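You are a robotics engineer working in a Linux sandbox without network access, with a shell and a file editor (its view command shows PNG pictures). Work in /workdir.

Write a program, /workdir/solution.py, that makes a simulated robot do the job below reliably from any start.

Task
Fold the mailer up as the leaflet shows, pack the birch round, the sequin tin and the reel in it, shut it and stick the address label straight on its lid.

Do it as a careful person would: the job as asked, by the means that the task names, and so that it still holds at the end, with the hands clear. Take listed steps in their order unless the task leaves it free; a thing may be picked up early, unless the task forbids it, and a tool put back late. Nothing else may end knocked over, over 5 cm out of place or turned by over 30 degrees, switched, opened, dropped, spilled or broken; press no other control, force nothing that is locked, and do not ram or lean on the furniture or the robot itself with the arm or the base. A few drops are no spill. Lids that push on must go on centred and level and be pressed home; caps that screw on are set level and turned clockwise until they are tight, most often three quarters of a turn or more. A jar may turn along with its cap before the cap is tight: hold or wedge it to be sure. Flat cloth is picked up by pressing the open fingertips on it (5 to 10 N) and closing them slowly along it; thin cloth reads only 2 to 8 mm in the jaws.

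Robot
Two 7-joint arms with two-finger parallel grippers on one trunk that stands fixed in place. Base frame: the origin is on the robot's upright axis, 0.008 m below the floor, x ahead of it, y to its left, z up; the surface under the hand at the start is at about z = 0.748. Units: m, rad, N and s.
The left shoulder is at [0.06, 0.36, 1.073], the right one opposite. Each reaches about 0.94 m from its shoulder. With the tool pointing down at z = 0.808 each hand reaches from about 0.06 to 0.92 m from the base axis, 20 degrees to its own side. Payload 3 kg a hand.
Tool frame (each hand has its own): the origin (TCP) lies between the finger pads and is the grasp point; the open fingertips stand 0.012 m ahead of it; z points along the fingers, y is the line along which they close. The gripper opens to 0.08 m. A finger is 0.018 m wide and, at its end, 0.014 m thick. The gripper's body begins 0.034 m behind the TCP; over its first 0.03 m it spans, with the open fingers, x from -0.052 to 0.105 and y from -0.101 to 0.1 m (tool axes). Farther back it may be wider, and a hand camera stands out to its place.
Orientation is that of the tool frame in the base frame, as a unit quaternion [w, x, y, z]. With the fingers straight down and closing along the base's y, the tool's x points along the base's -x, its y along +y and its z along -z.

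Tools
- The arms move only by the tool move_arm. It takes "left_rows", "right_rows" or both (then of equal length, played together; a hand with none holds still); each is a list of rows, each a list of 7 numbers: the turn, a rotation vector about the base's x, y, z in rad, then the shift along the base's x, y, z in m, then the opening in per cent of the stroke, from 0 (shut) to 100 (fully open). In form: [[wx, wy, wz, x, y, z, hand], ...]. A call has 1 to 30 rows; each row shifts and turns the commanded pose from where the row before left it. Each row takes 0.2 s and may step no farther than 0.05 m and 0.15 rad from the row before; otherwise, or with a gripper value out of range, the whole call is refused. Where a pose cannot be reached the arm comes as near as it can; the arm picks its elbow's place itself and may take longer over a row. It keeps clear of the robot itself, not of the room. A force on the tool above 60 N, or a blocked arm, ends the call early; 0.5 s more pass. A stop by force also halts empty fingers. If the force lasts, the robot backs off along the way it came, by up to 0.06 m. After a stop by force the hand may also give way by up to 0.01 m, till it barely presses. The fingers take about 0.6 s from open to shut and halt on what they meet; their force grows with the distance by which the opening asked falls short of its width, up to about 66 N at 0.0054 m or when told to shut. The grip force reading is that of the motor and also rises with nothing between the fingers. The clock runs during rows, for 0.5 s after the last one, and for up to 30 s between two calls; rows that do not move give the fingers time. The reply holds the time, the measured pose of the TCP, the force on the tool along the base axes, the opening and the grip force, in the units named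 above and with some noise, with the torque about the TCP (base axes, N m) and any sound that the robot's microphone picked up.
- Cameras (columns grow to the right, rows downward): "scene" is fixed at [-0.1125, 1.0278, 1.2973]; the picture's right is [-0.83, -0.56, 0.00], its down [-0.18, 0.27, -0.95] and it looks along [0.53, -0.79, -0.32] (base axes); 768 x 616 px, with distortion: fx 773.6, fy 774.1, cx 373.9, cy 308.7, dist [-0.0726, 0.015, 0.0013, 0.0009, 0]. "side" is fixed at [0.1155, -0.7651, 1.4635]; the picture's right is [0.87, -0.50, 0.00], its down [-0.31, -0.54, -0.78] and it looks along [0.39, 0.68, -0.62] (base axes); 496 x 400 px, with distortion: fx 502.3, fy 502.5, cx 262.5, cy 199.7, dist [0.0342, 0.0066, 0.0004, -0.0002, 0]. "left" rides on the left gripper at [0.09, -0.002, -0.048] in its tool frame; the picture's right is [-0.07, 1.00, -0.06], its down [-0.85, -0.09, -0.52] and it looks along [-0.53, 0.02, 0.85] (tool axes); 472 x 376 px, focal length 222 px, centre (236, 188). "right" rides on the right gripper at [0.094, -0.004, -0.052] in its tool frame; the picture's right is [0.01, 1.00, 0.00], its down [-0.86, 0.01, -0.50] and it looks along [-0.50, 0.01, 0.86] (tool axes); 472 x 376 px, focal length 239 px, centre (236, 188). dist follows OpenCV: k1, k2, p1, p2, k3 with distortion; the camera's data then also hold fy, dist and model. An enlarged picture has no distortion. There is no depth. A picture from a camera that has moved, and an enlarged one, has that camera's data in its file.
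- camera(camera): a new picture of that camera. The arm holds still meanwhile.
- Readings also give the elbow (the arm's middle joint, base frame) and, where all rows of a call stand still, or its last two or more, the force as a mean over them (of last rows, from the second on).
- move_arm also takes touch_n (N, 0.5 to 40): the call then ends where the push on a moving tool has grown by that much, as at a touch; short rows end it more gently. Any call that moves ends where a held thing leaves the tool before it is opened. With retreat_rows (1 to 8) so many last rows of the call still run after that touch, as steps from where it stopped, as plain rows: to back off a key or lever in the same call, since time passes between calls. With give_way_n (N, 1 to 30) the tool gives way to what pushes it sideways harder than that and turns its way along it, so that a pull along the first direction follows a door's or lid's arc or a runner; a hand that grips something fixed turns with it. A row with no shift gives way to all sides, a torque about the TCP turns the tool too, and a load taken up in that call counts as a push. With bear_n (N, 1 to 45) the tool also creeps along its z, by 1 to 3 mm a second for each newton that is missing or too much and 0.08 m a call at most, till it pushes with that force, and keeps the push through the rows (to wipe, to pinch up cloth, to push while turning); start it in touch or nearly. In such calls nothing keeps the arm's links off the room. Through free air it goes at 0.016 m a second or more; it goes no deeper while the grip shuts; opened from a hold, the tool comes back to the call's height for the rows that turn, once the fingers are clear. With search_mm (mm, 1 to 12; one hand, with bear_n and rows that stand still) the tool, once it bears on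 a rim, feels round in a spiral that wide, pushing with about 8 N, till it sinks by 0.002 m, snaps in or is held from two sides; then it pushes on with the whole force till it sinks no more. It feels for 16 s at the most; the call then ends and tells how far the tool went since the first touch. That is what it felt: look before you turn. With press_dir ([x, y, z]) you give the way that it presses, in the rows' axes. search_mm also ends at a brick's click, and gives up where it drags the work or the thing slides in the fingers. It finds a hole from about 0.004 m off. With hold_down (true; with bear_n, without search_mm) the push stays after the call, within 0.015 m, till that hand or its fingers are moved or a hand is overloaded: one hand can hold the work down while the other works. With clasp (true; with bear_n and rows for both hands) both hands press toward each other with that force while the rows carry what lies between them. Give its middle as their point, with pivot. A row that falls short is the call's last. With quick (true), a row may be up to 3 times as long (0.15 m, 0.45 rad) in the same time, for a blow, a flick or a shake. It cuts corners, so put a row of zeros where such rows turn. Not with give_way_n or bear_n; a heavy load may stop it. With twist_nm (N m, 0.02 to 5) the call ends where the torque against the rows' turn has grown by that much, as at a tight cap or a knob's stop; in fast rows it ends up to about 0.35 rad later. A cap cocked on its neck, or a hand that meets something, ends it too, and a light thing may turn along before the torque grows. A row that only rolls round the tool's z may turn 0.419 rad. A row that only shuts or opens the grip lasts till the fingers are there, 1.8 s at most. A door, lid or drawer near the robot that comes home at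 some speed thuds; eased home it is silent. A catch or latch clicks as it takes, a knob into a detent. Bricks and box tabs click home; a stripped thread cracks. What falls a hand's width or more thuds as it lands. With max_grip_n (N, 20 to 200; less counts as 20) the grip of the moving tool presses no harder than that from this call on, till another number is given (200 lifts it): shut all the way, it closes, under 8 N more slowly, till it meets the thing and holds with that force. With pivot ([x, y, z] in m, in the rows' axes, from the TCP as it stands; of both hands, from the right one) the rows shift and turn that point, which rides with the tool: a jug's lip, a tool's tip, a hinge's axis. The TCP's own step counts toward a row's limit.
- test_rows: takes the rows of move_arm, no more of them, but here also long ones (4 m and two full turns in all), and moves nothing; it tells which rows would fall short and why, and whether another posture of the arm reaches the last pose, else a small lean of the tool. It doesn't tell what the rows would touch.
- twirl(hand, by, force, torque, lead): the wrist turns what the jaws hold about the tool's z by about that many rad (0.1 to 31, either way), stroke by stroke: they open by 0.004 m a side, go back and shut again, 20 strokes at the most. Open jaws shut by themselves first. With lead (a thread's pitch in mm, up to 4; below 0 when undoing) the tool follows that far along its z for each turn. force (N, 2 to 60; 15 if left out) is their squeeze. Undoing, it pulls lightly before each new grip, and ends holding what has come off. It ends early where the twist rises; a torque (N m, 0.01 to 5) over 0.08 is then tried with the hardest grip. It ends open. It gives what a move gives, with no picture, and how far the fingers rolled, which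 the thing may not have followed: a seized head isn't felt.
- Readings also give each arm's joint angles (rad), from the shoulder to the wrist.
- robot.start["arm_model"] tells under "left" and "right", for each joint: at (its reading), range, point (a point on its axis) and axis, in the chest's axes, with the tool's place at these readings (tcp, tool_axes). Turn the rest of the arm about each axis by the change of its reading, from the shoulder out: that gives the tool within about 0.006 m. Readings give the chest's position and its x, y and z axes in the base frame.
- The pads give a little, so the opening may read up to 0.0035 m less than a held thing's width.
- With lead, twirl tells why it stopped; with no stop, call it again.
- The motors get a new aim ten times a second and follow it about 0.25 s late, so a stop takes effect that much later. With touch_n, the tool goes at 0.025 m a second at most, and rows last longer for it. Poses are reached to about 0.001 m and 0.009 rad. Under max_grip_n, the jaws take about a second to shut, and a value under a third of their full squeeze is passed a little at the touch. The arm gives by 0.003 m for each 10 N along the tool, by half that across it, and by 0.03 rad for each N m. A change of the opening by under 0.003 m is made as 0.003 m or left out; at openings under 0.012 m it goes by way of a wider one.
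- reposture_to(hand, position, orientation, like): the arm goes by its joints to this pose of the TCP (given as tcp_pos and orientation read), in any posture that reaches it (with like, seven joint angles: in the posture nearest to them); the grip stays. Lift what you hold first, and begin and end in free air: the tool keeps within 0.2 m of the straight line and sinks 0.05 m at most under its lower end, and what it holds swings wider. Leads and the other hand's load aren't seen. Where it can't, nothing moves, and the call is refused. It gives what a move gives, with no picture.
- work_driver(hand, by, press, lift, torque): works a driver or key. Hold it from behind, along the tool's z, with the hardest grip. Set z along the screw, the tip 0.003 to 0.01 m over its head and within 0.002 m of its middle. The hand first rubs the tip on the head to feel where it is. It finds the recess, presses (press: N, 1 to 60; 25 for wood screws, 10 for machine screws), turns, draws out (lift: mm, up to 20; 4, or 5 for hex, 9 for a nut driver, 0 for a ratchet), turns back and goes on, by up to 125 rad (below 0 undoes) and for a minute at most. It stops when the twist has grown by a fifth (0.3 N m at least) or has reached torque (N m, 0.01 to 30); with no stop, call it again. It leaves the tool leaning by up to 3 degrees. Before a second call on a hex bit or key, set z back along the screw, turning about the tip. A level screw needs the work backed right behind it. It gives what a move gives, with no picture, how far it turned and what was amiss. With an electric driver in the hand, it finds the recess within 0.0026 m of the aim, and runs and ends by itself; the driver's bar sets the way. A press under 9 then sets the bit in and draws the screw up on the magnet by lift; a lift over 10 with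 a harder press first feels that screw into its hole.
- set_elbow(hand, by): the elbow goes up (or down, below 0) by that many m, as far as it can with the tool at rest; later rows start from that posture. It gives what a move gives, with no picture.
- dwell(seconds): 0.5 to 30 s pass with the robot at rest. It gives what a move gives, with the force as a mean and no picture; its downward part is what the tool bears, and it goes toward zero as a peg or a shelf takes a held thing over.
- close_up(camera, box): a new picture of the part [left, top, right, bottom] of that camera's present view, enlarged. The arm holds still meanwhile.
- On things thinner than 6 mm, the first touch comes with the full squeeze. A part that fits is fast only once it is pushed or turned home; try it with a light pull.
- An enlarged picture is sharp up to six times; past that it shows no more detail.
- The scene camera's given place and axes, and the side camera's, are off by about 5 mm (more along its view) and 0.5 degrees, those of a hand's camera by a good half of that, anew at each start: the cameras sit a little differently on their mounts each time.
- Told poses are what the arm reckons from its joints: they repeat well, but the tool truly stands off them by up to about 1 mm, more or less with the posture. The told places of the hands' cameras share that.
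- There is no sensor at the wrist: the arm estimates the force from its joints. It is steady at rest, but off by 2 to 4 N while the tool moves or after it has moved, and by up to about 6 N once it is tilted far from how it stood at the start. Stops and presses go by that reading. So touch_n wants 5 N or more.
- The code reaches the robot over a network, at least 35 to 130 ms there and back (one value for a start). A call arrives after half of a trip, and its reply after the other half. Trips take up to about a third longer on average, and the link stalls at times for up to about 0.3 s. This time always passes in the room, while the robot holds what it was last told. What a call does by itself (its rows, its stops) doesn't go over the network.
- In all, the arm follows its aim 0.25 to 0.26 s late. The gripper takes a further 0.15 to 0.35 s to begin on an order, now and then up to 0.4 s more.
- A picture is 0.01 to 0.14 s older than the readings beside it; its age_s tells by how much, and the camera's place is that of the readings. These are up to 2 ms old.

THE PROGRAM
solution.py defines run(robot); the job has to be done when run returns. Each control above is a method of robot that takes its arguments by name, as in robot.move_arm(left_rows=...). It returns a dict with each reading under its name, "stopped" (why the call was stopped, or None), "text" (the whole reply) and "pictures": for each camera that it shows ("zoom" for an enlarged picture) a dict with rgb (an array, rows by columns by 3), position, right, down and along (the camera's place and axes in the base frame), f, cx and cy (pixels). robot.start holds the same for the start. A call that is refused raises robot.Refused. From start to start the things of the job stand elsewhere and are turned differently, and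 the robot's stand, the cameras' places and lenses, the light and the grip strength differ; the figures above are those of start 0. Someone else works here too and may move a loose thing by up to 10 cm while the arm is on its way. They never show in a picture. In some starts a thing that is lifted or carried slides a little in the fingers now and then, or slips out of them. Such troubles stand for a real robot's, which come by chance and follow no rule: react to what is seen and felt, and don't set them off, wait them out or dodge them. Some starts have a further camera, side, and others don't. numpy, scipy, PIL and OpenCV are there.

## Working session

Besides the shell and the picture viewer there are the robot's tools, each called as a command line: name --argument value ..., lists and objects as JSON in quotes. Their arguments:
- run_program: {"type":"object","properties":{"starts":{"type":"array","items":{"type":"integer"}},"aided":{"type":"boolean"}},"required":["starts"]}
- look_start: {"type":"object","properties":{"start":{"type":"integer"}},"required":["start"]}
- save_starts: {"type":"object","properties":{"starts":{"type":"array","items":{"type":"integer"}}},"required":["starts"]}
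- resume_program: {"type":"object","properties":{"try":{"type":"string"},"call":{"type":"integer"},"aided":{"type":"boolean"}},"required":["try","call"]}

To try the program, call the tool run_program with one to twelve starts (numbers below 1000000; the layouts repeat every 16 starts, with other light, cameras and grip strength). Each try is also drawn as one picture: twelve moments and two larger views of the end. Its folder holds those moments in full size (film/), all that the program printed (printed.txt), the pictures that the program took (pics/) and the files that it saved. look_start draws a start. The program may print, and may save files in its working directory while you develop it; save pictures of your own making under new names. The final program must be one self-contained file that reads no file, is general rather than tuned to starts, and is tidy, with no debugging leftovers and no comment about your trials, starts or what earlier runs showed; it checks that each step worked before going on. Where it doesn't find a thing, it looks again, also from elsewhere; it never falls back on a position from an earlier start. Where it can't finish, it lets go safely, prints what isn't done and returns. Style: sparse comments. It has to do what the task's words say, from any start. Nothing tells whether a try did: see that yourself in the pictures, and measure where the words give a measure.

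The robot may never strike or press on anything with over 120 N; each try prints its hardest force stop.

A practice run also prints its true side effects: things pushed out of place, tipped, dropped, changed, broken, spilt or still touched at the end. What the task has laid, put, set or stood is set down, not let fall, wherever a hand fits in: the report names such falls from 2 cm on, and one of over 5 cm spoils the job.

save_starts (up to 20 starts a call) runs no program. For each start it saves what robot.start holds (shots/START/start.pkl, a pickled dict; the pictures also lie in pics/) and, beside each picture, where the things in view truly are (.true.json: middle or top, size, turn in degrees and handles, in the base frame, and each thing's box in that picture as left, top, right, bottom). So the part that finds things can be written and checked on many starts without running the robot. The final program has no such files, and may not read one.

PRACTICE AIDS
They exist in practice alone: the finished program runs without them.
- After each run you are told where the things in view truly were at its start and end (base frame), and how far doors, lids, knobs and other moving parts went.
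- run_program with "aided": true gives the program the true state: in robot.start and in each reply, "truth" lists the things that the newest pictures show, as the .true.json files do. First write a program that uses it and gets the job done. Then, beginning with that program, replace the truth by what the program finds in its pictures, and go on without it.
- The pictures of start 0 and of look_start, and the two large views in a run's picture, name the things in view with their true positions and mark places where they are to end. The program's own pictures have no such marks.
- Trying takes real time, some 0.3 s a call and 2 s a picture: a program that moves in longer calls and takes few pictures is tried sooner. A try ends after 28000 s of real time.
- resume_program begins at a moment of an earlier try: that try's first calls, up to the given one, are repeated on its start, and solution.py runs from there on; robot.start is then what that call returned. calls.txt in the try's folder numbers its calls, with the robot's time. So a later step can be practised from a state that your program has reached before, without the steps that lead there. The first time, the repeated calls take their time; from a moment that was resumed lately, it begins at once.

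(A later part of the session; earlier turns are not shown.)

run_program --starts '[129,137,139,140,141,147,148,154,158,150]' --aided true

```text
start 129: the program ran to its end; ended at 1071 s after 474 calls; force stops 0; side effects: none; picture: runs/092_start129/film.png
truly, at the start (base frame, m): mailer middle [0.507, -0.033, 0.748], turned -124.0 degrees; birch round middle [0.665, 0.251, 0.763], turned 33.0 degrees; mailer inside top [0.51, -0.035, 0.749], turned -124.0 degrees; sequin tin middle [0.591, 0.293, 0.763], turned -99.0 degrees; reel middle [0.491, 0.292, 0.763], turned -59.0 degrees; address label middle [0.444, -0.402, 0.821], turned -96.0 degrees; mailer right back ear middle [0.517, -0.187, 0.748], turned to 0.0 degrees (shut 90.0, open 0.0); mailer right outer wall middle [0.433, -0.143, 0.748], turned to 0.0 degrees (shut 90.0, open 0.0); mailer right wall top middle [0.411, -0.174, 0.748], turned to 0.0 degrees (shut 90.0, open 0.0); mailer back wall middle [0.587, -0.087, 0.748], turned to -0.0 degrees (shut 90.0, open 0.0); mailer right inner wall middle [0.39, -0.205, 0.748], turned to 0.0 degrees (shut 90.0, open 0.0); mailer right lid wing middle [0.602, -0.233, 0.748], turned to 0.0 degrees (shut 90.0, open 0.0); mailer right front ear middle [0.36, -0.081, 0.748], turned to -0.0 degrees (shut 90.0, open 0.0); mailer lid middle [0.665, -0.139, 0.748], turned to 0.0 degrees (shut 90.0, open 0.0); mailer front wall middle [0.428, 0.021, 0.748], turned to 0.0 degrees (shut 90.0, open 0.0); goods board middle [0.589, 0.283, 0.75], turned 80.0 degrees
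truly, at the end (base frame, m): mailer middle [0.49, -0.008, 0.748], turned -90.0 degrees; birch round middle [0.469, 0.034, 0.757], turned 33.0 degrees; sequin tin middle [0.466, -0.055, 0.758], turned -99.0 degrees; reel middle [0.506, -0.011, 0.757], turned -60.0 degrees; address label middle [0.493, -0.029, 0.816], turned -90.0 degrees; label feeder middle [0.47, -0.405, 0.784], turned -96.0 degrees; goods board middle [0.589, 0.283, 0.75], turned 80.0 degrees; mailer left wall top middle [0.49, 0.087, 0.817], turned to 88.1 degrees (shut 90.0, open 0.0); mailer right wall top middle [0.49, -0.103, 0.817], turned to 88.0 degrees (shut 90.0, open 0.0); mailer left front ear middle [0.455, 0.087, 0.781], turned to 89.5 degrees (shut 90.0, open 0.0); mailer left outer wall middle [0.49, 0.09, 0.782], turned to 89.6 degrees (shut 90.0, open 0.0); mailer right front ear middle [0.456, -0.103, 0.781], turned to 89.5 degrees (shut 90.0, open 0.0); mailer left inner wall middle [0.49, 0.083, 0.783], turned to 91.3 degrees (shut 90.0, open 0.0); mailer left lid wing middle [0.491, 0.078, 0.789], turned to 92.6 degrees (shut 90.0, open 0.0); mailer right outer wall middle [0.49, -0.107, 0.782], turned to 89.6 degrees (shut 90.0, open 0.0); mailer right inner wall middle [0.49, -0.099, 0.783], turned to 91.4 degrees (shut 90.0, open 0.0)
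truly, parts that move: mailer right back ear turns from 90 (shut) to 0 (open) degrees: 0 at the start, 0 to 143.9 on the way, 89.6 at the end; mailer right outer wall turns from 90 (shut) to 0 (open) degrees: 0 at the start, 0 to 90.4 on the way, 89.6 at the end; mailer right wall top turns from 90 (shut) to 0 (open) degrees: 0 at the start, 0 to 88.2 on the way, 88 at the end; mailer back wall turns from 90 (shut) to 0 (open) degrees: -0 at the start, -0 to 91.6 on the way, 90.8 at the end; mailer right inner wall turns from 90 (shut) to 0 (open) degrees: 0 at the start, 0 to 126.9 on the way, 91.4 at the end; mailer right lid wing turns from 90 (shut) to 0 (open) degrees: 0 at the start, 0 to 156.6 on the way, 92.6 at the end; mailer right front ear turns from 90 (shut) to 0 (open) degrees: -0 at the start, -52.7 to 144.9 on the way, 89.5 at the end; mailer lid turns from 90 (shut) to 0 (open) degrees: 0 at the start, -82.5 to 91.5 on the way, 91.4 at the end

start 137: the program ran to its end; ended at 1119 s after 505 calls; force stops 0; side effects: none; picture: runs/092_start137/film.png
truly, at the start (base frame, m): mailer middle [0.561, -0.032, 0.745], turned -112.0 degrees; birch round middle [0.551, 0.308, 0.761], turned 96.0 degrees; mailer inside top [0.565, -0.034, 0.746], turned -112.0 degrees; sequin tin middle [0.491, 0.271, 0.761], turned 116.0 degrees; reel middle [0.657, 0.348, 0.76], turned -4.0 degrees; address label middle [0.596, -0.401, 0.819], turned -68.0 degrees; goods board middle [0.566, 0.321, 0.748], turned -73.0 degrees; mailer right back ear middle [0.603, -0.182, 0.745], turned to 0.0 degrees (shut 90.0, open 0.0); mailer right outer wall middle [0.511, -0.156, 0.745], turned to 0.0 degrees (shut 90.0, open 0.0); mailer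 right wall top middle [0.497, -0.191, 0.745], turned to 0.0 degrees (shut 90.0, open 0.0); mailer left front ear middle [0.52, 0.117, 0.745], turned to -0.0 degrees (shut 90.0, open 0.0); mailer right inner wall middle [0.483, -0.225, 0.745], turned to 0.0 degrees (shut 90.0, open 0.0); mailer right lid wing middle [0.695, -0.209, 0.745], turned to 0.0 degrees (shut 90.0, open 0.0); mailer back wall middle [0.65, -0.069, 0.745], turned to -0.0 degrees (shut 90.0, open 0.0); mailer left inner wall middle [0.64, 0.16, 0.745], turned to 0.0 degrees (shut 90.0, open 0.0); label feeder middle [0.62, -0.391, 0.781], turned -68.0 degrees
truly, at the end (base frame, m): mailer middle [0.511, 0.03, 0.745], turned -84.0 degrees; birch round middle [0.486, 0.07, 0.754], turned 102.0 degrees; mailer inside top [0.515, 0.03, 0.746], turned -84.0 degrees; sequin tin middle [0.492, -0.016, 0.755], turned 122.0 degrees; address label middle [0.514, 0.009, 0.813], turned -84.0 degrees; goods board middle [0.566, 0.321, 0.748], turned -73.0 degrees; mailer left wall top middle [0.502, 0.125, 0.814], turned to 88.4 degrees (shut 90.0, open 0.0); label feeder middle [0.62, -0.391, 0.781], turned -68.0 degrees; mailer right wall top middle [0.52, -0.065, 0.814], turned to 88.1 degrees (shut 90.0, open 0.0); mailer left front ear middle [0.467, 0.121, 0.778], turned to 89.5 degrees (shut 90.0, open 0.0); mailer right front ear middle [0.486, -0.068, 0.778], turned to 89.5 degrees (shut 90.0, open 0.0); mailer left outer wall middle [0.501, 0.128, 0.78], turned to 89.6 degrees (shut 90.0, open 0.0); mailer left inner wall middle [0.502, 0.121, 0.78], turned to 91.0 degrees (shut 90.0, open 0.0); mailer left lid wing middle [0.503, 0.115, 0.786], turned to 92.6 degrees (shut 90.0, open 0.0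); mailer right outer wall middle [0.52, -0.068, 0.78], turned to 89.6 degrees (shut 90.0, open 0.0); mailer left back ear middle [0.535, 0.128, 0.778], turned to 89.6 degrees (shut 90.0, open 0.0)
truly, parts that move: mailer right back ear turns from 90 (shut) to 0 (open) degrees: 0 at the start, 0 to 143.7 on the way, 89.6 at the end; mailer right outer wall turns from 90 (shut) to 0 (open) degrees: 0 at the start, 0 to 90.5 on the way, 89.6 at the end; mailer right wall top turns from 90 (shut) to 0 (open) degrees: 0 at the start, 0 to 88.2 on the way, 88.1 at the end; mailer left front ear turns from 90 (shut) to 0 (open) degrees: -0 at the start, -50.6 to 146.6 on the way, 89.5 at the end; mailer right inner wall turns from 90 (shut) to 0 (open) degrees: 0 at the start, 0 to 136.9 on the way, 91.3 at the end; mailer right lid wing turns from 90 (shut) to 0 (open) degrees: 0 at the start, 0 to 156.4 on the way, 89.2 at the end; mailer back wall turns from 90 (shut) to 0 (open) degrees: -0 at the start, -0 to 92.2 on the way, 91 at the end; mailer left inner wall turns from 90 (shut) to 0 (open) degrees: 0 at the start, 0 to 135 on the way, 91 at the end

start 139: the program ran to its end; ended at 1114 s after 496 calls; force stops 0; side effects: none; picture: runs/092_start139/film.png
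truly, at the start (base frame, m): mailer middle [0.566, -0.018, 0.746], turned -124.0 degrees; birch round middle [0.525, 0.378, 0.762], turned -172.0 degrees; mailer inside top [0.569, -0.021, 0.748], turned -124.0 degrees; sequin tin middle [0.45, 0.372, 0.762], turned 99.0 degrees; reel middle [0.614, 0.406, 0.763], turned 97.0 degrees; address label middle [0.644, -0.348, 0.82], turned -66.0 degrees; goods board middle [0.541, 0.369, 0.75], turned -79.0 degrees; mailer right lid wing middle [0.662, -0.218, 0.746], turned to 0.0 degrees (shut 90.0, open 0.0); mailer right back ear middle [0.577, -0.173, 0.746], turned to 0.0 degrees (shut 90.0, open 0.0); mailer back wall middle [0.646, -0.072, 0.746], turned to -0.0 degrees (shut 90.0, open 0.0); mailer lid middle [0.725, -0.124, 0.746], turned to -0.0 degrees (shut 90.0, open 0.0); label feeder middle [0.668, -0.338, 0.782], turned -66.0 degrees; mailer right outer wall middle [0.492, -0.129, 0.746], turned to 0.0 degrees (shut 90.0, open 0.0); mailer tuck flap middle [0.8, -0.174, 0.746], turned to -0.0 degrees (shut 90.0, open 0.0); mailer right wall top middle [0.471, -0.161, 0.746], turned to 0.0 degrees (shut 90.0, open 0.0); mailer left lid wing middle [0.787, -0.03, 0.746], turned to 0.0 degrees (shut 90.0, open 0.0)
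truly, at the end (base frame, m): mailer middle [0.51, 0.031, 0.746], turned -84.0 degrees; birch round middle [0.485, 0.081, 0.756], turned -167.0 degrees; mailer inside top [0.514, 0.032, 0.748], turned -84.0 degrees; sequin tin middle [0.493, -0.016, 0.756], turned 100.0 degrees; reel middle [0.526, 0.029, 0.757], turned 98.0 degrees; address label middle [0.514, 0.01, 0.815], turned -85.0 degrees; goods board middle [0.541, 0.369, 0.75], turned -79.0 degrees; mailer left wall top middle [0.501, 0.126, 0.816], turned to 88.3 degrees (shut 90.0, open 0.0); mailer right wall top middle [0.52, -0.063, 0.816], turned to 88.4 degrees (shut 90.0, open 0.0); mailer left front ear middle [0.467, 0.123, 0.78], turned to 89.5 degrees (shut 90.0, open 0.0); mailer left outer wall middle [0.501, 0.129, 0.781], turned to 89.6 degrees (shut 90.0, open 0.0); mailer right front ear middle [0.486, -0.067, 0.78], turned to 89.5 degrees (shut 90.0, open 0.0); mailer left inner wall middle [0.501, 0.122, 0.782], turned to 91.1 degrees (shut 90.0, open 0.0); mailer left lid wing middle [0.503, 0.117, 0.787], turned to 93.0 degrees (shut 90.0, open 0.0); mailer right outer wall middle [0.52, -0.067, 0.781], turned to 89.6 degrees (shut 90.0, open 0.0); label feeder middle [0.668, -0.338, 0.782], turned -66.0 degrees
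truly, parts that move: mailer right lid wing turns from 90 (shut) to 0 (open) degrees: 0 at the start, 0 to 156.7 on the way, 91.2 at the end; mailer right back ear turns from 90 (shut) to 0 (open) degrees: 0 at the start, 0 to 144.3 on the way, 89.6 at the end; mailer back wall turns from 90 (shut) to 0 (open) degrees: -0 at the start, -0.2 to 92.2 on the way, 91.1 at the end; mailer lid turns from 90 (shut) to 0 (open) degrees: -0 at the start, -85.2 to 91.5 on the way, 91.1 at the end; mailer right outer wall turns from 90 (shut) to 0 (open) degrees: 0 at the start, -0.1 to 90.5 on the way, 89.6 at the end; mailer tuck flap turns from 90 (shut) to 0 (open) degrees: -0 at the start, -0 to 111.5 on the way, 88.5 at the end; mailer right wall top turns from 90 (shut) to 0 (open) degrees: 0 at the start, 0 to 88.7 on the way, 88.4 at the end; mailer left lid wing turns from 90 (shut) to 0 (open) degrees: 0 at the start, 0 to 156.9 on the way, 93 at the end
packing the birch round: stopped in row 5 (left hand): the held thing left the tool; the commanded pose is now the measured one

start 140: the program ran to its end; ended at 1073 s after 471 calls; force stops 0; side effects: none; picture: runs/092_start140/film.png
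truly, at the start (base frame, m): mailer middle [0.537, 0.086, 0.733], turned -101.0 degrees; birch round middle [0.529, 0.483, 0.749], turned -114.0 degrees; mailer inside top [0.54, 0.085, 0.735], turned -101.0 degrees; sequin tin middle [0.462, 0.54, 0.749], turned 56.0 degrees; reel middle [0.409, 0.581, 0.749], turned -126.0 degrees; address label middle [0.518, -0.225, 0.807], turned -84.0 degrees; mailer front wall middle [0.443, 0.104, 0.733], turned to 0.0 degrees (shut 90.0, open 0.0); mailer right front ear middle [0.421, -0.017, 0.733], turned to -0.0 degrees (shut 90.0, open 0.0); mailer right outer wall middle [0.512, -0.045, 0.733], turned to 0.0 degrees (shut 90.0, open 0.0); mailer right wall top middle [0.504, -0.082, 0.733], turned to 0.0 degrees (shut 90.0, open 0.0); mailer back wall middle [0.631, 0.068, 0.733], turned to -0.0 degrees (shut 90.0, open 0.0); mailer left front ear middle [0.467, 0.224, 0.733], turned to -0.0 degrees (shut 90.0, open 0.0); goods board middle [0.468, 0.514, 0.736], turned -129.0 degrees; mailer right back ear middle [0.606, -0.052, 0.733], turned to 0.0 degrees (shut 90.0, open 0.0); mailer left outer wall middle [0.562, 0.217, 0.733], turned to 0.0 degrees (shut 90.0, open 0.0); mailer right inner wall middle [0.497, -0.118, 0.733], turned to 0.0 degrees (shut 90.0, open 0.0)
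truly, at the end (base frame, m): mailer middle [0.5, 0.094, 0.733], turned -89.0 degrees; birch round middle [0.48, 0.136, 0.742], turned -113.0 degrees; mailer inside top [0.504, 0.094, 0.735], turned -89.0 degrees; sequin tin middle [0.476, 0.047, 0.743], turned 62.0 degrees; address label middle [0.501, 0.072, 0.802], turned -90.0 degrees; label feeder middle [0.543, -0.222, 0.769], turned -84.0 degrees; goods board middle [0.468, 0.514, 0.736], turned -129.0 degrees; mailer left wall top middle [0.498, 0.189, 0.802], turned to 89.2 degrees (shut 90.0, open 0.0); mailer right wall top middle [0.501, -0.002, 0.803], turned to 87.9 degrees (shut 90.0, open 0.0); mailer left front ear middle [0.464, 0.188, 0.767], turned to 89.5 degrees (shut 90.0, open 0.0); mailer left outer wall middle [0.498, 0.192, 0.768], turned to 89.6 degrees (shut 90.0, open 0.0); mailer right front ear middle [0.466, -0.002, 0.767], turned to 89.5 degrees (shut 90.0, open 0.0); mailer left inner wall middle [0.498, 0.185, 0.769], turned to 90.2 degrees (shut 90.0, open 0.0); mailer left lid wing middle [0.5, 0.179, 0.774], turned to 92.6 degrees (shut 90.0, open 0.0); mailer right outer wall middle [0.501, -0.005, 0.768], turned to 89.6 degrees (shut 90.0, open 0.0); mailer right inner wall middle [0.501, 0.002, 0.769], turned to 91.5 degrees (shut 90.0, open 0.0)
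truly, parts that move: mailer front wall turns from 90 (shut) to 0 (open) degrees: 0 at the start, 0 to 154.6 on the way, 89.4 at the end; mailer right front ear turns from 90 (shut) to 0 (open) degrees: -0 at the start, -57 to 147.1 on the way, 89.5 at the end; mailer right outer wall turns from 90 (shut) to 0 (open) degrees: 0 at the start, 0 to 90.5 on the way, 89.6 at the end; mailer right wall top turns from 90 (shut) to 0 (open) degrees: 0 at the start, 0 to 88.1 on the way, 87.9 at the end; mailer back wall turns from 90 (shut) to 0 (open) degrees: -0 at the start, -0 to 91.7 on the way, 90.9 at the end; mailer left front ear turns from 90 (shut) to 0 (open) degrees: -0 at the start, -57 to 143.4 on the way, 89.5 at the end; mailer right back ear turns from 90 (shut) to 0 (open) degrees: 0 at the start, 0 to 143.1 on the way, 89.6 at the end; mailer left outer wall turns from 90 (shut) to 0 (open) degrees: 0 at the start, 0 to 90.5 on the way, 89.6 at the end

start 141: the program ran to its end; ended at 1111 s after 502 calls; force stops 0; side effects: none; picture: runs/092_start141/film.png
truly, at the start (base frame, m): mailer middle [0.444, -0.164, 0.748], turned -110.0 degrees; birch round middle [0.414, 0.293, 0.764], turned 20.0 degrees; mailer inside top [0.448, -0.166, 0.75], turned -110.0 degrees; sequin tin middle [0.458, 0.251, 0.764], turned 109.0 degrees; reel middle [0.532, 0.202, 0.764], turned 78.0 degrees; address label middle [0.479, -0.455, 0.822], turned -86.0 degrees; label feeder middle [0.505, -0.453, 0.784], turned -86.0 degrees; mailer right back ear middle [0.49, -0.312, 0.748], turned to 0.0 degrees (shut 90.0, open 0.0); mailer right lid wing middle [0.584, -0.337, 0.748], turned to 0.0 degrees (shut 90.0, open 0.0); mailer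 back wall middle [0.534, -0.198, 0.748], turned to -0.0 degrees (shut 90.0, open 0.0); mailer lid middle [0.623, -0.231, 0.748], turned to -0.0 degrees (shut 90.0, open 0.0); mailer right outer wall middle [0.398, -0.289, 0.748], turned to 0.0 degrees (shut 90.0, open 0.0); mailer right wall top middle [0.385, -0.324, 0.748], turned to 0.0 degrees (shut 90.0, open 0.0); mailer right inner wall middle [0.371, -0.359, 0.748], turned to 0.0 degrees (shut 90.0, open 0.0); mailer tuck flap middle [0.708, -0.263, 0.748], turned to -0.0 degrees (shut 90.0, open 0.0); goods board middle [0.478, 0.263, 0.751], turned 57.0 degrees
truly, at the end (base frame, m): mailer middle [0.468, 0.003, 0.748], turned -90.0 degrees; birch round middle [0.445, 0.046, 0.758], turned 30.0 degrees; mailer inside top [0.472, 0.003, 0.75], turned -90.0 degrees; sequin tin middle [0.442, -0.043, 0.758], turned 114.0 degrees; reel middle [0.482, -0.001, 0.758], turned 82.0 degrees; address label middle [0.471, -0.016, 0.817], turned -90.0 degrees; label feeder middle [0.505, -0.453, 0.784], turned -86.0 degrees; goods board middle [0.478, 0.263, 0.751], turned 57.0 degrees; mailer left wall top middle [0.468, 0.098, 0.817], turned to 87.8 degrees (shut 90.0, open 0.0); mailer right wall top middle [0.469, -0.093, 0.817], turned to 88.2 degrees (shut 90.0, open 0.0); mailer left front ear middle [0.434, 0.098, 0.782], turned to 89.5 degrees (shut 90.0, open 0.0); mailer left outer wall middle [0.468, 0.101, 0.783], turned to 89.6 degrees (shut 90.0, open 0.0); mailer right front ear middle [0.435, -0.093, 0.782], turned to 89.5 degrees (shut 90.0, open 0.0); mailer right outer wall middle [0.469, -0.096, 0.783], turned to 89.6 degrees (shut 90.0, open 0.0); mailer left inner wall middle [0.468, 0.094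, 0.784], turned to 91.6 degrees (shut 90.0, open 0.0); mailer left lid wing middle [0.469, 0.088, 0.789], turned to 93.0 degrees (shut 90.0, open 0.0)
truly, parts that move: mailer right back ear turns from 90 (shut) to 0 (open) degrees: 0 at the start, 0 to 144.5 on the way, 89.6 at the end; mailer right lid wing turns from 90 (shut) to 0 (open) degrees: 0 at the start, 0 to 157.1 on the way, 89.4 at the end; mailer back wall turns from 90 (shut) to 0 (open) degrees: -0 at the start, -0.3 to 92.2 on the way, 90.8 at the end; mailer lid turns from 90 (shut) to 0 (open) degrees: -0 at the start, -84.7 to 91.5 on the way, 91.4 at the end; mailer right outer wall turns from 90 (shut) to 0 (open) degrees: 0 at the start, 0 to 90.4 on the way, 89.6 at the end; mailer right wall top turns from 90 (shut) to 0 (open) degrees: 0 at the start, 0 to 88.5 on the way, 88.2 at the end; mailer right inner wall turns from 90 (shut) to 0 (open) degrees: 0 at the start, 0 to 131.8 on the way, 91.2 at the end; mailer tuck flap turns from 90 (shut) to 0 (open) degrees: -0 at the start, -0 to 109.1 on the way, 88.2 at the end

start 147: the program ran to its end; ended at 1090 s after 497 calls; force stops 2, the hardest at 60 N; side effects: none; picture: runs/092_start147/film.png
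truly, at the start (base frame, m): mailer middle [0.418, 0.022, 0.743], turned -72.0 degrees; birch round middle [0.579, 0.367, 0.759], turned -135.0 degrees; mailer inside top [0.422, 0.024, 0.745], turned -72.0 degrees; sequin tin middle [0.49, 0.406, 0.759], turned 164.0 degrees; reel middle [0.414, 0.447, 0.758], turned -114.0 degrees; address label middle [0.517, -0.366, 0.817], turned -85.0 degrees; goods board middle [0.508, 0.391, 0.746], turned 68.0 degrees; mailer right back ear middle [0.546, -0.065, 0.743], turned to 0.0 degrees (shut 90.0, open 0.0); mailer right outer wall middle [0.459, -0.104, 0.743], turned to 0.0 degrees (shut 90.0, open 0.0); mailer back wall middle [0.509, 0.052, 0.743], turned to -0.0 degrees (shut 90.0, open 0.0); mailer right wall top middle [0.471, -0.14, 0.743], turned to 0.0 degrees (shut 90.0, open 0.0); mailer right inner wall middle [0.482, -0.175, 0.743], turned to 0.0 degrees (shut 90.0, open 0.0); mailer right front ear middle [0.366, -0.123, 0.743], turned to -0.0 degrees (shut 90.0, open 0.0); mailer right lid wing middle [0.634, -0.026, 0.743], turned to 0.0 degrees (shut 90.0, open 0.0); mailer front wall middle [0.327, -0.007, 0.743], turned to 0.0 degrees (shut 90.0, open 0.0); mailer lid middle [0.599, 0.081, 0.743], turned to -0.0 degrees (shut 90.0, open 0.0)
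truly, at the end (base frame, m): mailer middle [0.452, 0.05, 0.743], turned -95.0 degrees; birch round middle [0.435, 0.094, 0.753], turned -134.0 degrees; mailer inside top [0.455, 0.05, 0.745], turned -95.0 degrees; sequin tin middle [0.425, 0.008, 0.753], turned 164.0 degrees; reel middle [0.465, 0.046, 0.752], turned -115.0 degrees; address label middle [0.517, -0.366, 0.817], turned -85.0 degrees; goods board middle [0.508, 0.391, 0.746], turned 68.0 degrees; label feeder middle [0.543, -0.364, 0.779], turned -85.0 degrees; mailer left wall top middle [0.459, 0.145, 0.813], turned to 82.8 degrees (shut 90.0, open 0.0); mailer right wall top middle [0.444, -0.045, 0.813], turned to 87.9 degrees (shut 90.0, open 0.0); mailer left front ear middle [0.425, 0.148, 0.777], turned to 89.6 degrees (shut 90.0, open 0.0); mailer right outer wall middle [0.443, -0.048, 0.778], turned to 89.6 degrees (shut 90.0, open 0.0); mailer left outer wall middle [0.46, 0.148, 0.778], turned to 89.6 degrees (shut 90.0, open 0.0); mailer right front ear middle [0.41, -0.042, 0.777], turned to 89.5 degrees (shut 90.0, open 0.0); mailer left inner wall middle [0.459, 0.141, 0.779], turned to 96.5 degrees (shut 90.0, open 0.0); mailer right lid wing middle [0.445, -0.037, 0.784], turned to 89.3 degrees (shut 90.0, open 0.0)
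truly, parts that move: mailer right back ear turns from 90 (shut) to 0 (open) degrees: 0 at the start, 0 to 144.6 on the way, 89.6 at the end; mailer right outer wall turns from 90 (shut) to 0 (open) degrees: 0 at the start, 0 to 90.4 on the way, 89.6 at the end; mailer back wall turns from 90 (shut) to 0 (open) degrees: -0 at the start, -0 to 92.2 on the way, 91.1 at the end; mailer right wall top turns from 90 (shut) to 0 (open) degrees: 0 at the start, -0.1 to 88.2 on the way, 87.9 at the end; mailer right inner wall turns from 90 (shut) to 0 (open) degrees: 0 at the start, 0 to 128.3 on the way, 91.5 at the end; mailer right front ear turns from 90 (shut) to 0 (open) degrees: -0 at the start, -57.8 to 146.6 on the way, 89.5 at the end; mailer right lid wing turns from 90 (shut) to 0 (open) degrees: 0 at the start, 0 to 156.1 on the way, 89.3 at the end; mailer front wall turns from 90 (shut) to 0 (open) degrees: 0 at the start, 0 to 154.8 on the way, 89.3 at the end
creasing the flap: stopped in row 3 (left hand): the force on the tool passed its limit at 60 N (the readings are from after the stop); the commanded 
creasing the inner: stopped in row 7 (right hand): the force on the tool passed its limit at 60 N (the readings are from after the stop); the commande
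shutting the lid: the lid does not stay shut
shutting the lid: the mailer does not look as expected
shutting the lid: the mailer does not look as expected
shutting the lid: the mailer does not look as expected
Gave up at shutting the lid. Not done: shut the lid, stick the label on.

start 148: the program ran to its end; ended at 1129 s after 531 calls; force stops 0; side effects: post tin was dropped, not set down; sequin tin was let fall 7 cm into its place; picture: runs/092_start148/film.png
truly, at the start (base frame, m): mailer middle [0.448, -0.058, 0.734], turned -92.0 degrees; birch round middle [0.649, 0.358, 0.749], turned -47.0 degrees; mailer inside top [0.452, -0.058, 0.736], turned -92.0 degrees; sequin tin middle [0.571, 0.342, 0.75], turned -124.0 degrees; reel middle [0.507, 0.307, 0.75], turned 167.0 degrees; address label middle [0.461, -0.363, 0.808], turned -97.0 degrees; goods board middle [0.588, 0.319, 0.737], turned 117.0 degrees; mailer right back ear middle [0.538, -0.183, 0.734], turned to 0.0 degrees (shut 90.0, open 0.0); mailer right outer wall middle [0.443, -0.191, 0.734], turned to 0.0 degrees (shut 90.0, open 0.0); mailer left inner wall middle [0.455, 0.15, 0.734], turned to 0.0 degrees (shut 90.0, open 0.0); mailer back wall middle [0.544, -0.061, 0.734], turned to -0.0 degrees (shut 90.0, open 0.0); mailer right wall top middle [0.442, -0.228, 0.734], turned to 0.0 degrees (shut 90.0, open 0.0); mailer left wall top middle [0.454, 0.113, 0.734], turned to 0.0 degrees (shut 90.0, open 0.0); mailer right inner wall middle [0.44, -0.266, 0.734], turned to 0.0 degrees (shut 90.0, open 0.0); mailer right lid wing middle [0.635, -0.177, 0.734], turned to 0.0 degrees (shut 90.0, open 0.0); mailer right front ear middle [0.349, -0.177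, 0.734], turned to -0.0 degrees (shut 90.0, open 0.0)
truly, at the end (base frame, m): mailer middle [0.481, -0.001, 0.734], turned -90.0 degrees; birch round middle [0.461, 0.042, 0.744], turned -47.0 degrees; mailer inside top [0.485, -0.001, 0.736], turned -90.0 degrees; sequin tin middle [0.493, 0.122, 0.741], turned -81.0 degrees; reel middle [0.507, 0.307, 0.75], turned 167.0 degrees; address label middle [0.461, -0.363, 0.808], turned -97.0 degrees; label feeder middle [0.487, -0.367, 0.77], turned -97.0 degrees; goods board middle [0.588, 0.319, 0.737], turned 117.0 degrees; mailer left wall top middle [0.481, 0.094, 0.804], turned to 88.3 degrees (shut 90.0, open 0.0); mailer right wall top middle [0.481, -0.096, 0.804], turned to 88.4 degrees (shut 90.0, open 0.0); mailer left lid wing middle [0.571, 0.085, 0.863], turned to 92.7 degrees (shut 90.0, open 0.0); mailer left front ear middle [0.447, 0.094, 0.768], turned to 89.6 degrees (shut 90.0, open 0.0); mailer right lid wing middle [0.572, -0.087, 0.863], turned to 92.7 degrees (shut 90.0, open 0.0); mailer right front ear middle [0.447, -0.096, 0.768], turned to 89.5 degrees (shut 90.0, open 0.0); mailer left outer wall middle [0.481, 0.098, 0.769], turned to 89.6 degrees (shut 90.0, open 0.0); mailer right outer wall middle [0.481, -0.099, 0.769], turned to 89.6 degrees (shut 90.0, open 0.0)
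truly, parts that move: mailer right back ear turns from 90 (shut) to 0 (open) degrees: 0 at the start, 0 to 144.2 on the way, 89.5 at the end; mailer right outer wall turns from 90 (shut) to 0 (open) degrees: 0 at the start, 0 to 90.4 on the way, 89.6 at the end; mailer left inner wall turns from 90 (shut) to 0 (open) degrees: 0 at the start, 0 to 129 on the way, 91.1 at the end; mailer back wall turns from 90 (shut) to 0 (open) degrees: -0 at the start, -0.1 to 91.5 on the way, 89.3 at the end; mailer right wall top turns from 90 (shut) to 0 (open) degrees: 0 at the start, 0 to 88.4 on the way, 88.4 at the end; mailer left wall top turns from 90 (shut) to 0 (open) degrees: 0 at the start, 0 to 89 on the way, 88.3 at the end; mailer right inner wall turns from 90 (shut) to 0 (open) degrees: 0 at the start, 0 to 129.5 on the way, 91 at the end; mailer right lid wing turns from 90 (shut) to 0 (open) degrees: 0 at the start, 0 to 156.6 on the way, 92.7 at the end
packing the sequin tin: stopped in row 16 (left hand): the held thing left the tool; the commanded pose is now the measured one
packing the sequin tin: it is not between the fingers
packing the sequin tin: it is not between the fingers
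packing the sequin tin: stopped in row 1 (left hand): the held thing left the tool; the commanded pose is now the measured one
packing the sequin tin: it is not between the fingers
packing the sequin tin: it is not between the fingers
Gave up at packing the sequin tin. Not done: pack the goods, shut the lid, stick the label on.

start 154: the program ran to its end; ended at 1148 s after 519 calls; force stops 0; side effects: none; picture: runs/092_start154/film.png
truly, at the start (base frame, m): mailer middle [0.479, -0.068, 0.743], turned -87.0 degrees; birch round middle [0.449, 0.339, 0.758], turned 166.0 degrees; mailer inside top [0.483, -0.068, 0.745], turned -87.0 degrees; sequin tin middle [0.525, 0.308, 0.758], turned 34.0 degrees; reel middle [0.572, 0.235, 0.759], turned 80.0 degrees; address label middle [0.481, -0.391, 0.817], turned -106.0 degrees; mailer right outer wall middle [0.486, -0.201, 0.743], turned to 0.0 degrees (shut 90.0, open 0.0); mailer right wall top middle [0.489, -0.238, 0.743], turned to 0.0 degrees (shut 90.0, open 0.0); mailer right inner wall middle [0.491, -0.276, 0.743], turned to 0.0 degrees (shut 90.0, open 0.0); mailer right back ear middle [0.58, -0.185, 0.743], turned to 0.0 degrees (shut 90.0, open 0.0); mailer right front ear middle [0.391, -0.196, 0.743], turned to -0.0 degrees (shut 90.0, open 0.0); label feeder middle [0.506, -0.399, 0.779], turned -106.0 degrees; mailer back wall middle [0.575, -0.062, 0.743], turned to -0.0 degrees (shut 90.0, open 0.0); goods board middle [0.512, 0.303, 0.746], turned -132.0 degrees; mailer right lid wing middle [0.676, -0.169, 0.743], turned to 0.0 degrees (shut 90.0, open 0.0); mailer front wall middle [0.383, -0.073, 0.743], turned to 0.0 degrees (shut 90.0, open 0.0)
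truly, at the end (base frame, m): mailer middle [0.448, -0.01, 0.743], turned -95.0 degrees; birch round middle [0.429, 0.034, 0.752], turned 169.0 degrees; mailer inside top [0.452, -0.01, 0.745], turned -95.0 degrees; sequin tin middle [0.42, -0.055, 0.753], turned 35.0 degrees; reel middle [0.462, -0.016, 0.753], turned 80.0 degrees; address label middle [0.452, -0.031, 0.812], turned -95.0 degrees; label feeder middle [0.506, -0.399, 0.779], turned -106.0 degrees; goods board middle [0.512, 0.303, 0.746], turned -132.0 degrees; mailer right wall top middle [0.441, -0.105, 0.812], turned to 88.0 degrees (shut 90.0, open 0.0); mailer left wall top middle [0.456, 0.085, 0.812], turned to 88.3 degrees (shut 90.0, open 0.0); mailer left front ear middle [0.422, 0.088, 0.777], turned to 89.5 degrees (shut 90.0, open 0.0); mailer left outer wall middle [0.456, 0.088, 0.778], turned to 89.6 degrees (shut 90.0, open 0.0); mailer right outer wall middle [0.441, -0.108, 0.778], turned to 89.6 degrees (shut 90.0, open 0.0); mailer right front ear middle [0.407, -0.102, 0.777], turned to 89.5 degrees (shut 90.0, open 0.0); mailer left inner wall middle [0.456, 0.081, 0.778], turned to 91.1 degrees (shut 90.0, open 0.0); mailer right inner wall middle [0.441, -0.101, 0.778], turned to 91.4 degrees (shut 90.0, open 0.0)
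truly, parts that move: mailer right outer wall turns from 90 (shut) to 0 (open) degrees: 0 at the start, -0.1 to 90.5 on the way, 89.6 at the end; mailer right wall top turns from 90 (shut) to 0 (open) degrees: 0 at the start, -0.1 to 88.4 on the way, 88 at the end; mailer right inner wall turns from 90 (shut) to 0 (open) degrees: 0 at the start, 0 to 141.4 on the way, 91.4 at the end; mailer right back ear turns from 90 (shut) to 0 (open) degrees: 0 at the start, 0 to 143.5 on the way, 89.6 at the end; mailer right front ear turns from 90 (shut) to 0 (open) degrees: -0 at the start, -58.6 to 145.4 on the way, 89.5 at the end; mailer back wall turns from 90 (shut) to 0 (open) degrees: -0 at the start, -0 to 92 on the way, 91.1 at the end; mailer right lid wing turns from 90 (shut) to 0 (open) degrees: 0 at the start, 0 to 157.2 on the way, 92.5 at the end; mailer front wall turns from 90 (shut) to 0 (open) degrees: 0 at the start, 0 to 155.1 on the way, 89.2 at the end
packing the birch round: stopped in row 3 (left hand): the held thing left the tool; the commanded pose is now the measured one

start 158: the program ran to its end; ended at 1094 s after 467 calls; force stops 0; side effects: none; picture: runs/092_start158/film.png
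truly, at the start (base frame, m): mailer middle [0.52, 0.005, 0.734], turned -56.0 degrees; birch round middle [0.54, 0.375, 0.749], turned -55.0 degrees; mailer inside top [0.523, 0.007, 0.735], turned -56.0 degrees; sequin tin middle [0.596, 0.394, 0.749], turned 178.0 degrees; reel middle [0.451, 0.314, 0.749], turned 38.0 degrees; address label middle [0.511, -0.431, 0.807], turned -84.0 degrees; mailer front wall middle [0.44, -0.048, 0.734], turned to 0.0 degrees (shut 90.0, open 0.0); mailer right front ear middle [0.509, -0.15, 0.734], turned to -0.0 degrees (shut 90.0, open 0.0); goods board middle [0.537, 0.356, 0.737], turned -49.0 degrees; mailer right outer wall middle [0.594, -0.106, 0.734], turned to 0.0 degrees (shut 90.0, open 0.0); mailer right wall top middle [0.615, -0.137, 0.734], turned to 0.0 degrees (shut 90.0, open 0.0); mailer left front ear middle [0.373, 0.054, 0.734], turned to -0.0 degrees (shut 90.0, open 0.0); mailer back wall middle [0.599, 0.058, 0.734], turned to -0.0 degrees (shut 90.0, open 0.0); mailer left lid wing middle [0.615, 0.205, 0.734], turned to 0.0 degrees (shut 90.0, open 0.0); mailer right inner wall middle [0.635, -0.168, 0.734], turned to 0.0 degrees (shut 90.0, open 0.0); mailer right back ear middle [0.666, -0.044, 0.734], turned to 0.0 degrees (shut 90.0, open 0.0)
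truly, at the end (base frame, m): mailer middle [0.479, 0.01, 0.734], turned -84.0 degrees; birch round middle [0.455, 0.052, 0.743], turned -55.0 degrees; mailer inside top [0.483, 0.01, 0.735], turned -84.0 degrees; sequin tin middle [0.462, -0.038, 0.743], turned 178.0 degrees; reel middle [0.493, 0.009, 0.743], turned 39.0 degrees; address label middle [0.48, -0.011, 0.802], turned -85.0 degrees; label feeder middle [0.537, -0.428, 0.77], turned -84.0 degrees; goods board middle [0.537, 0.356, 0.737], turned -49.0 degrees; mailer left wall top middle [0.469, 0.105, 0.803], turned to 88.1 degrees (shut 90.0, open 0.0); mailer right wall top middle [0.488, -0.085, 0.803], turned to 88.4 degrees (shut 90.0, open 0.0); mailer left outer wall middle [0.469, 0.108, 0.769], turned to 89.6 degrees (shut 90.0, open 0.0); mailer left front ear middle [0.435, 0.101, 0.767], turned to 89.5 degrees (shut 90.0, open 0.0); mailer right front ear middle [0.454, -0.088, 0.767], turned to 89.5 degrees (shut 90.0, open 0.0); mailer left inner wall middle [0.469, 0.101, 0.769], turned to 91.3 degrees (shut 90.0, open 0.0); mailer left lid wing middle [0.471, 0.095, 0.775], turned to 92.6 degrees (shut 90.0, open 0.0); mailer right outer wall middle [0.488, -0.088, 0.769], turned to 89.6 degrees (shut 90.0, open 0.0)
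truly, parts that move: mailer front wall turns from 90 (shut) to 0 (open) degrees: 0 at the start, 0 to 152.8 on the way, 89.4 at the end; mailer right front ear turns from 90 (shut) to 0 (open) degrees: -0 at the start, -50.8 to 146.1 on the way, 89.5 at the end; mailer right outer wall turns from 90 (shut) to 0 (open) degrees: 0 at the start, 0 to 90.5 on the way, 89.6 at the end; mailer right wall top turns from 90 (shut) to 0 (open) degrees: 0 at the start, 0 to 88.6 on the way, 88.4 at the end; mailer left front ear turns from 90 (shut) to 0 (open) degrees: -0 at the start, -50.8 to 146.2 on the way, 89.5 at the end; mailer back wall turns from 90 (shut) to 0 (open) degrees: -0 at the start, -0 to 91.9 on the way, 91 at the end; mailer left lid wing turns from 90 (shut) to 0 (open) degrees: 0 at the start, 0 to 156.3 on the way, 92.6 at the end; mailer right inner wall turns from 90 (shut) to 0 (open) degrees: 0 at the start, 0 to 132.2 on the way, 91 at the end

start 150: the program ran to its end; ended at 1208 s after 542 calls; force stops 0; side effects: none; picture: runs/092_start150/film.png
truly, at the start (base frame, m): mailer middle [0.595, -0.121, 0.747], turned -104.0 degrees; birch round middle [0.786, 0.267, 0.763], turned -108.0 degrees; mailer inside top [0.599, -0.122, 0.749], turned -104.0 degrees; sequin tin middle [0.804, 0.346, 0.763], turned 124.0 degrees; reel middle [0.776, 0.152, 0.763], turned -89.0 degrees; address label middle [0.594, -0.47, 0.821], turned -65.0 degrees; mailer right front ear middle [0.473, -0.217, 0.747], turned to -0.0 degrees (shut 90.0, open 0.0); mailer right outer wall middle [0.563, -0.25, 0.747], turned to 0.0 degrees (shut 90.0, open 0.0); mailer right wall top middle [0.553, -0.287, 0.747], turned to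 0.0 degrees (shut 90.0, open 0.0); mailer front wall middle [0.502, -0.098, 0.747], turned to 0.0 degrees (shut 90.0, open 0.0); mailer right inner wall middle [0.544, -0.323, 0.747], turned to 0.0 degrees (shut 90.0, open 0.0); mailer right back ear middle [0.657, -0.263, 0.747], turned to 0.0 degrees (shut 90.0, open 0.0); mailer back wall middle [0.688, -0.145, 0.747], turned to -0.0 degrees (shut 90.0, open 0.0); mailer left front ear middle [0.533, 0.021, 0.747], turned to -0.0 degrees (shut 90.0, open 0.0); mailer left outer wall middle [0.628, 0.008, 0.747], turned to 0.0 degrees (shut 90.0, open 0.0); label feeder middle [0.618, -0.459, 0.783], turned -65.0 degrees
truly, at the end (base frame, m): mailer middle [0.534, -0.037, 0.747], turned -100.0 degrees; birch round middle [0.521, 0.01, 0.757], turned -153.0 degrees; mailer inside top [0.538, -0.037, 0.749], turned -100.0 degrees; sequin tin middle [0.504, -0.079, 0.757], turned 113.0 degrees; reel middle [0.547, -0.041, 0.757], turned -99.0 degrees; address label middle [0.528, -0.057, 0.816], turned -100.0 degrees; label feeder middle [0.618, -0.459, 0.783], turned -65.0 degrees; mailer right wall top middle [0.518, -0.131, 0.816], turned to 88.7 degrees (shut 90.0, open 0.0); mailer left wall top middle [0.55, 0.057, 0.816], turned to 88.5 degrees (shut 90.0, open 0.0); mailer left front ear middle [0.516, 0.063, 0.781], turned to 89.5 degrees (shut 90.0, open 0.0); mailer right front ear middle [0.484, -0.125, 0.781], turned to 89.5 degrees (shut 90.0, open 0.0); mailer right outer wall middle [0.517, -0.134, 0.782], turned to 89.6 degrees (shut 90.0, open 0.0); mailer right inner wall middle [0.518, -0.127, 0.782], turned to 90.7 degrees (shut 90.0, open 0.0); mailer right lid wing middle [0.52, -0.122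, 0.788], turned to 91.9 degrees (shut 90.0, open 0.0); mailer left outer wall middle [0.551, 0.06, 0.782], turned to 89.6 degrees (shut 90.0, open 0.0); mailer left inner wall middle [0.549, 0.053, 0.782], turned to 90.9 degrees (shut 90.0, open 0.0)
truly, parts that move: mailer right front ear turns from 90 (shut) to 0 (open) degrees: -0 at the start, -46.7 to 143 on the way, 89.5 at the end; mailer right outer wall turns from 90 (shut) to 0 (open) degrees: 0 at the start, 0 to 90.4 on the way, 89.6 at the end; mailer right wall top turns from 90 (shut) to 0 (open) degrees: 0 at the start, -0.2 to 90.1 on the way, 88.7 at the end; mailer front wall turns from 90 (shut) to 0 (open) degrees: 0 at the start, 0 to 151.6 on the way, 89.4 at the end; mailer right inner wall turns from 90 (shut) to 0 (open) degrees: 0 at the start, 0 to 126.2 on the way, 90.7 at the end; mailer right back ear turns from 90 (shut) to 0 (open) degrees: 0 at the start, 0 to 144.8 on the way, 89.6 at the end; mailer back wall turns from 90 (shut) to 0 (open) degrees: -0 at the start, -0.3 to 91.9 on the way, 91 at the end; mailer left front ear turns from 90 (shut) to 0 (open) degrees: -0 at the start, -46.7 to 145.3 on the way, 89.5 at the end
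creasing the front ear: the arm cannot bend it far enough
packing the reel: it is no longer where it was
```

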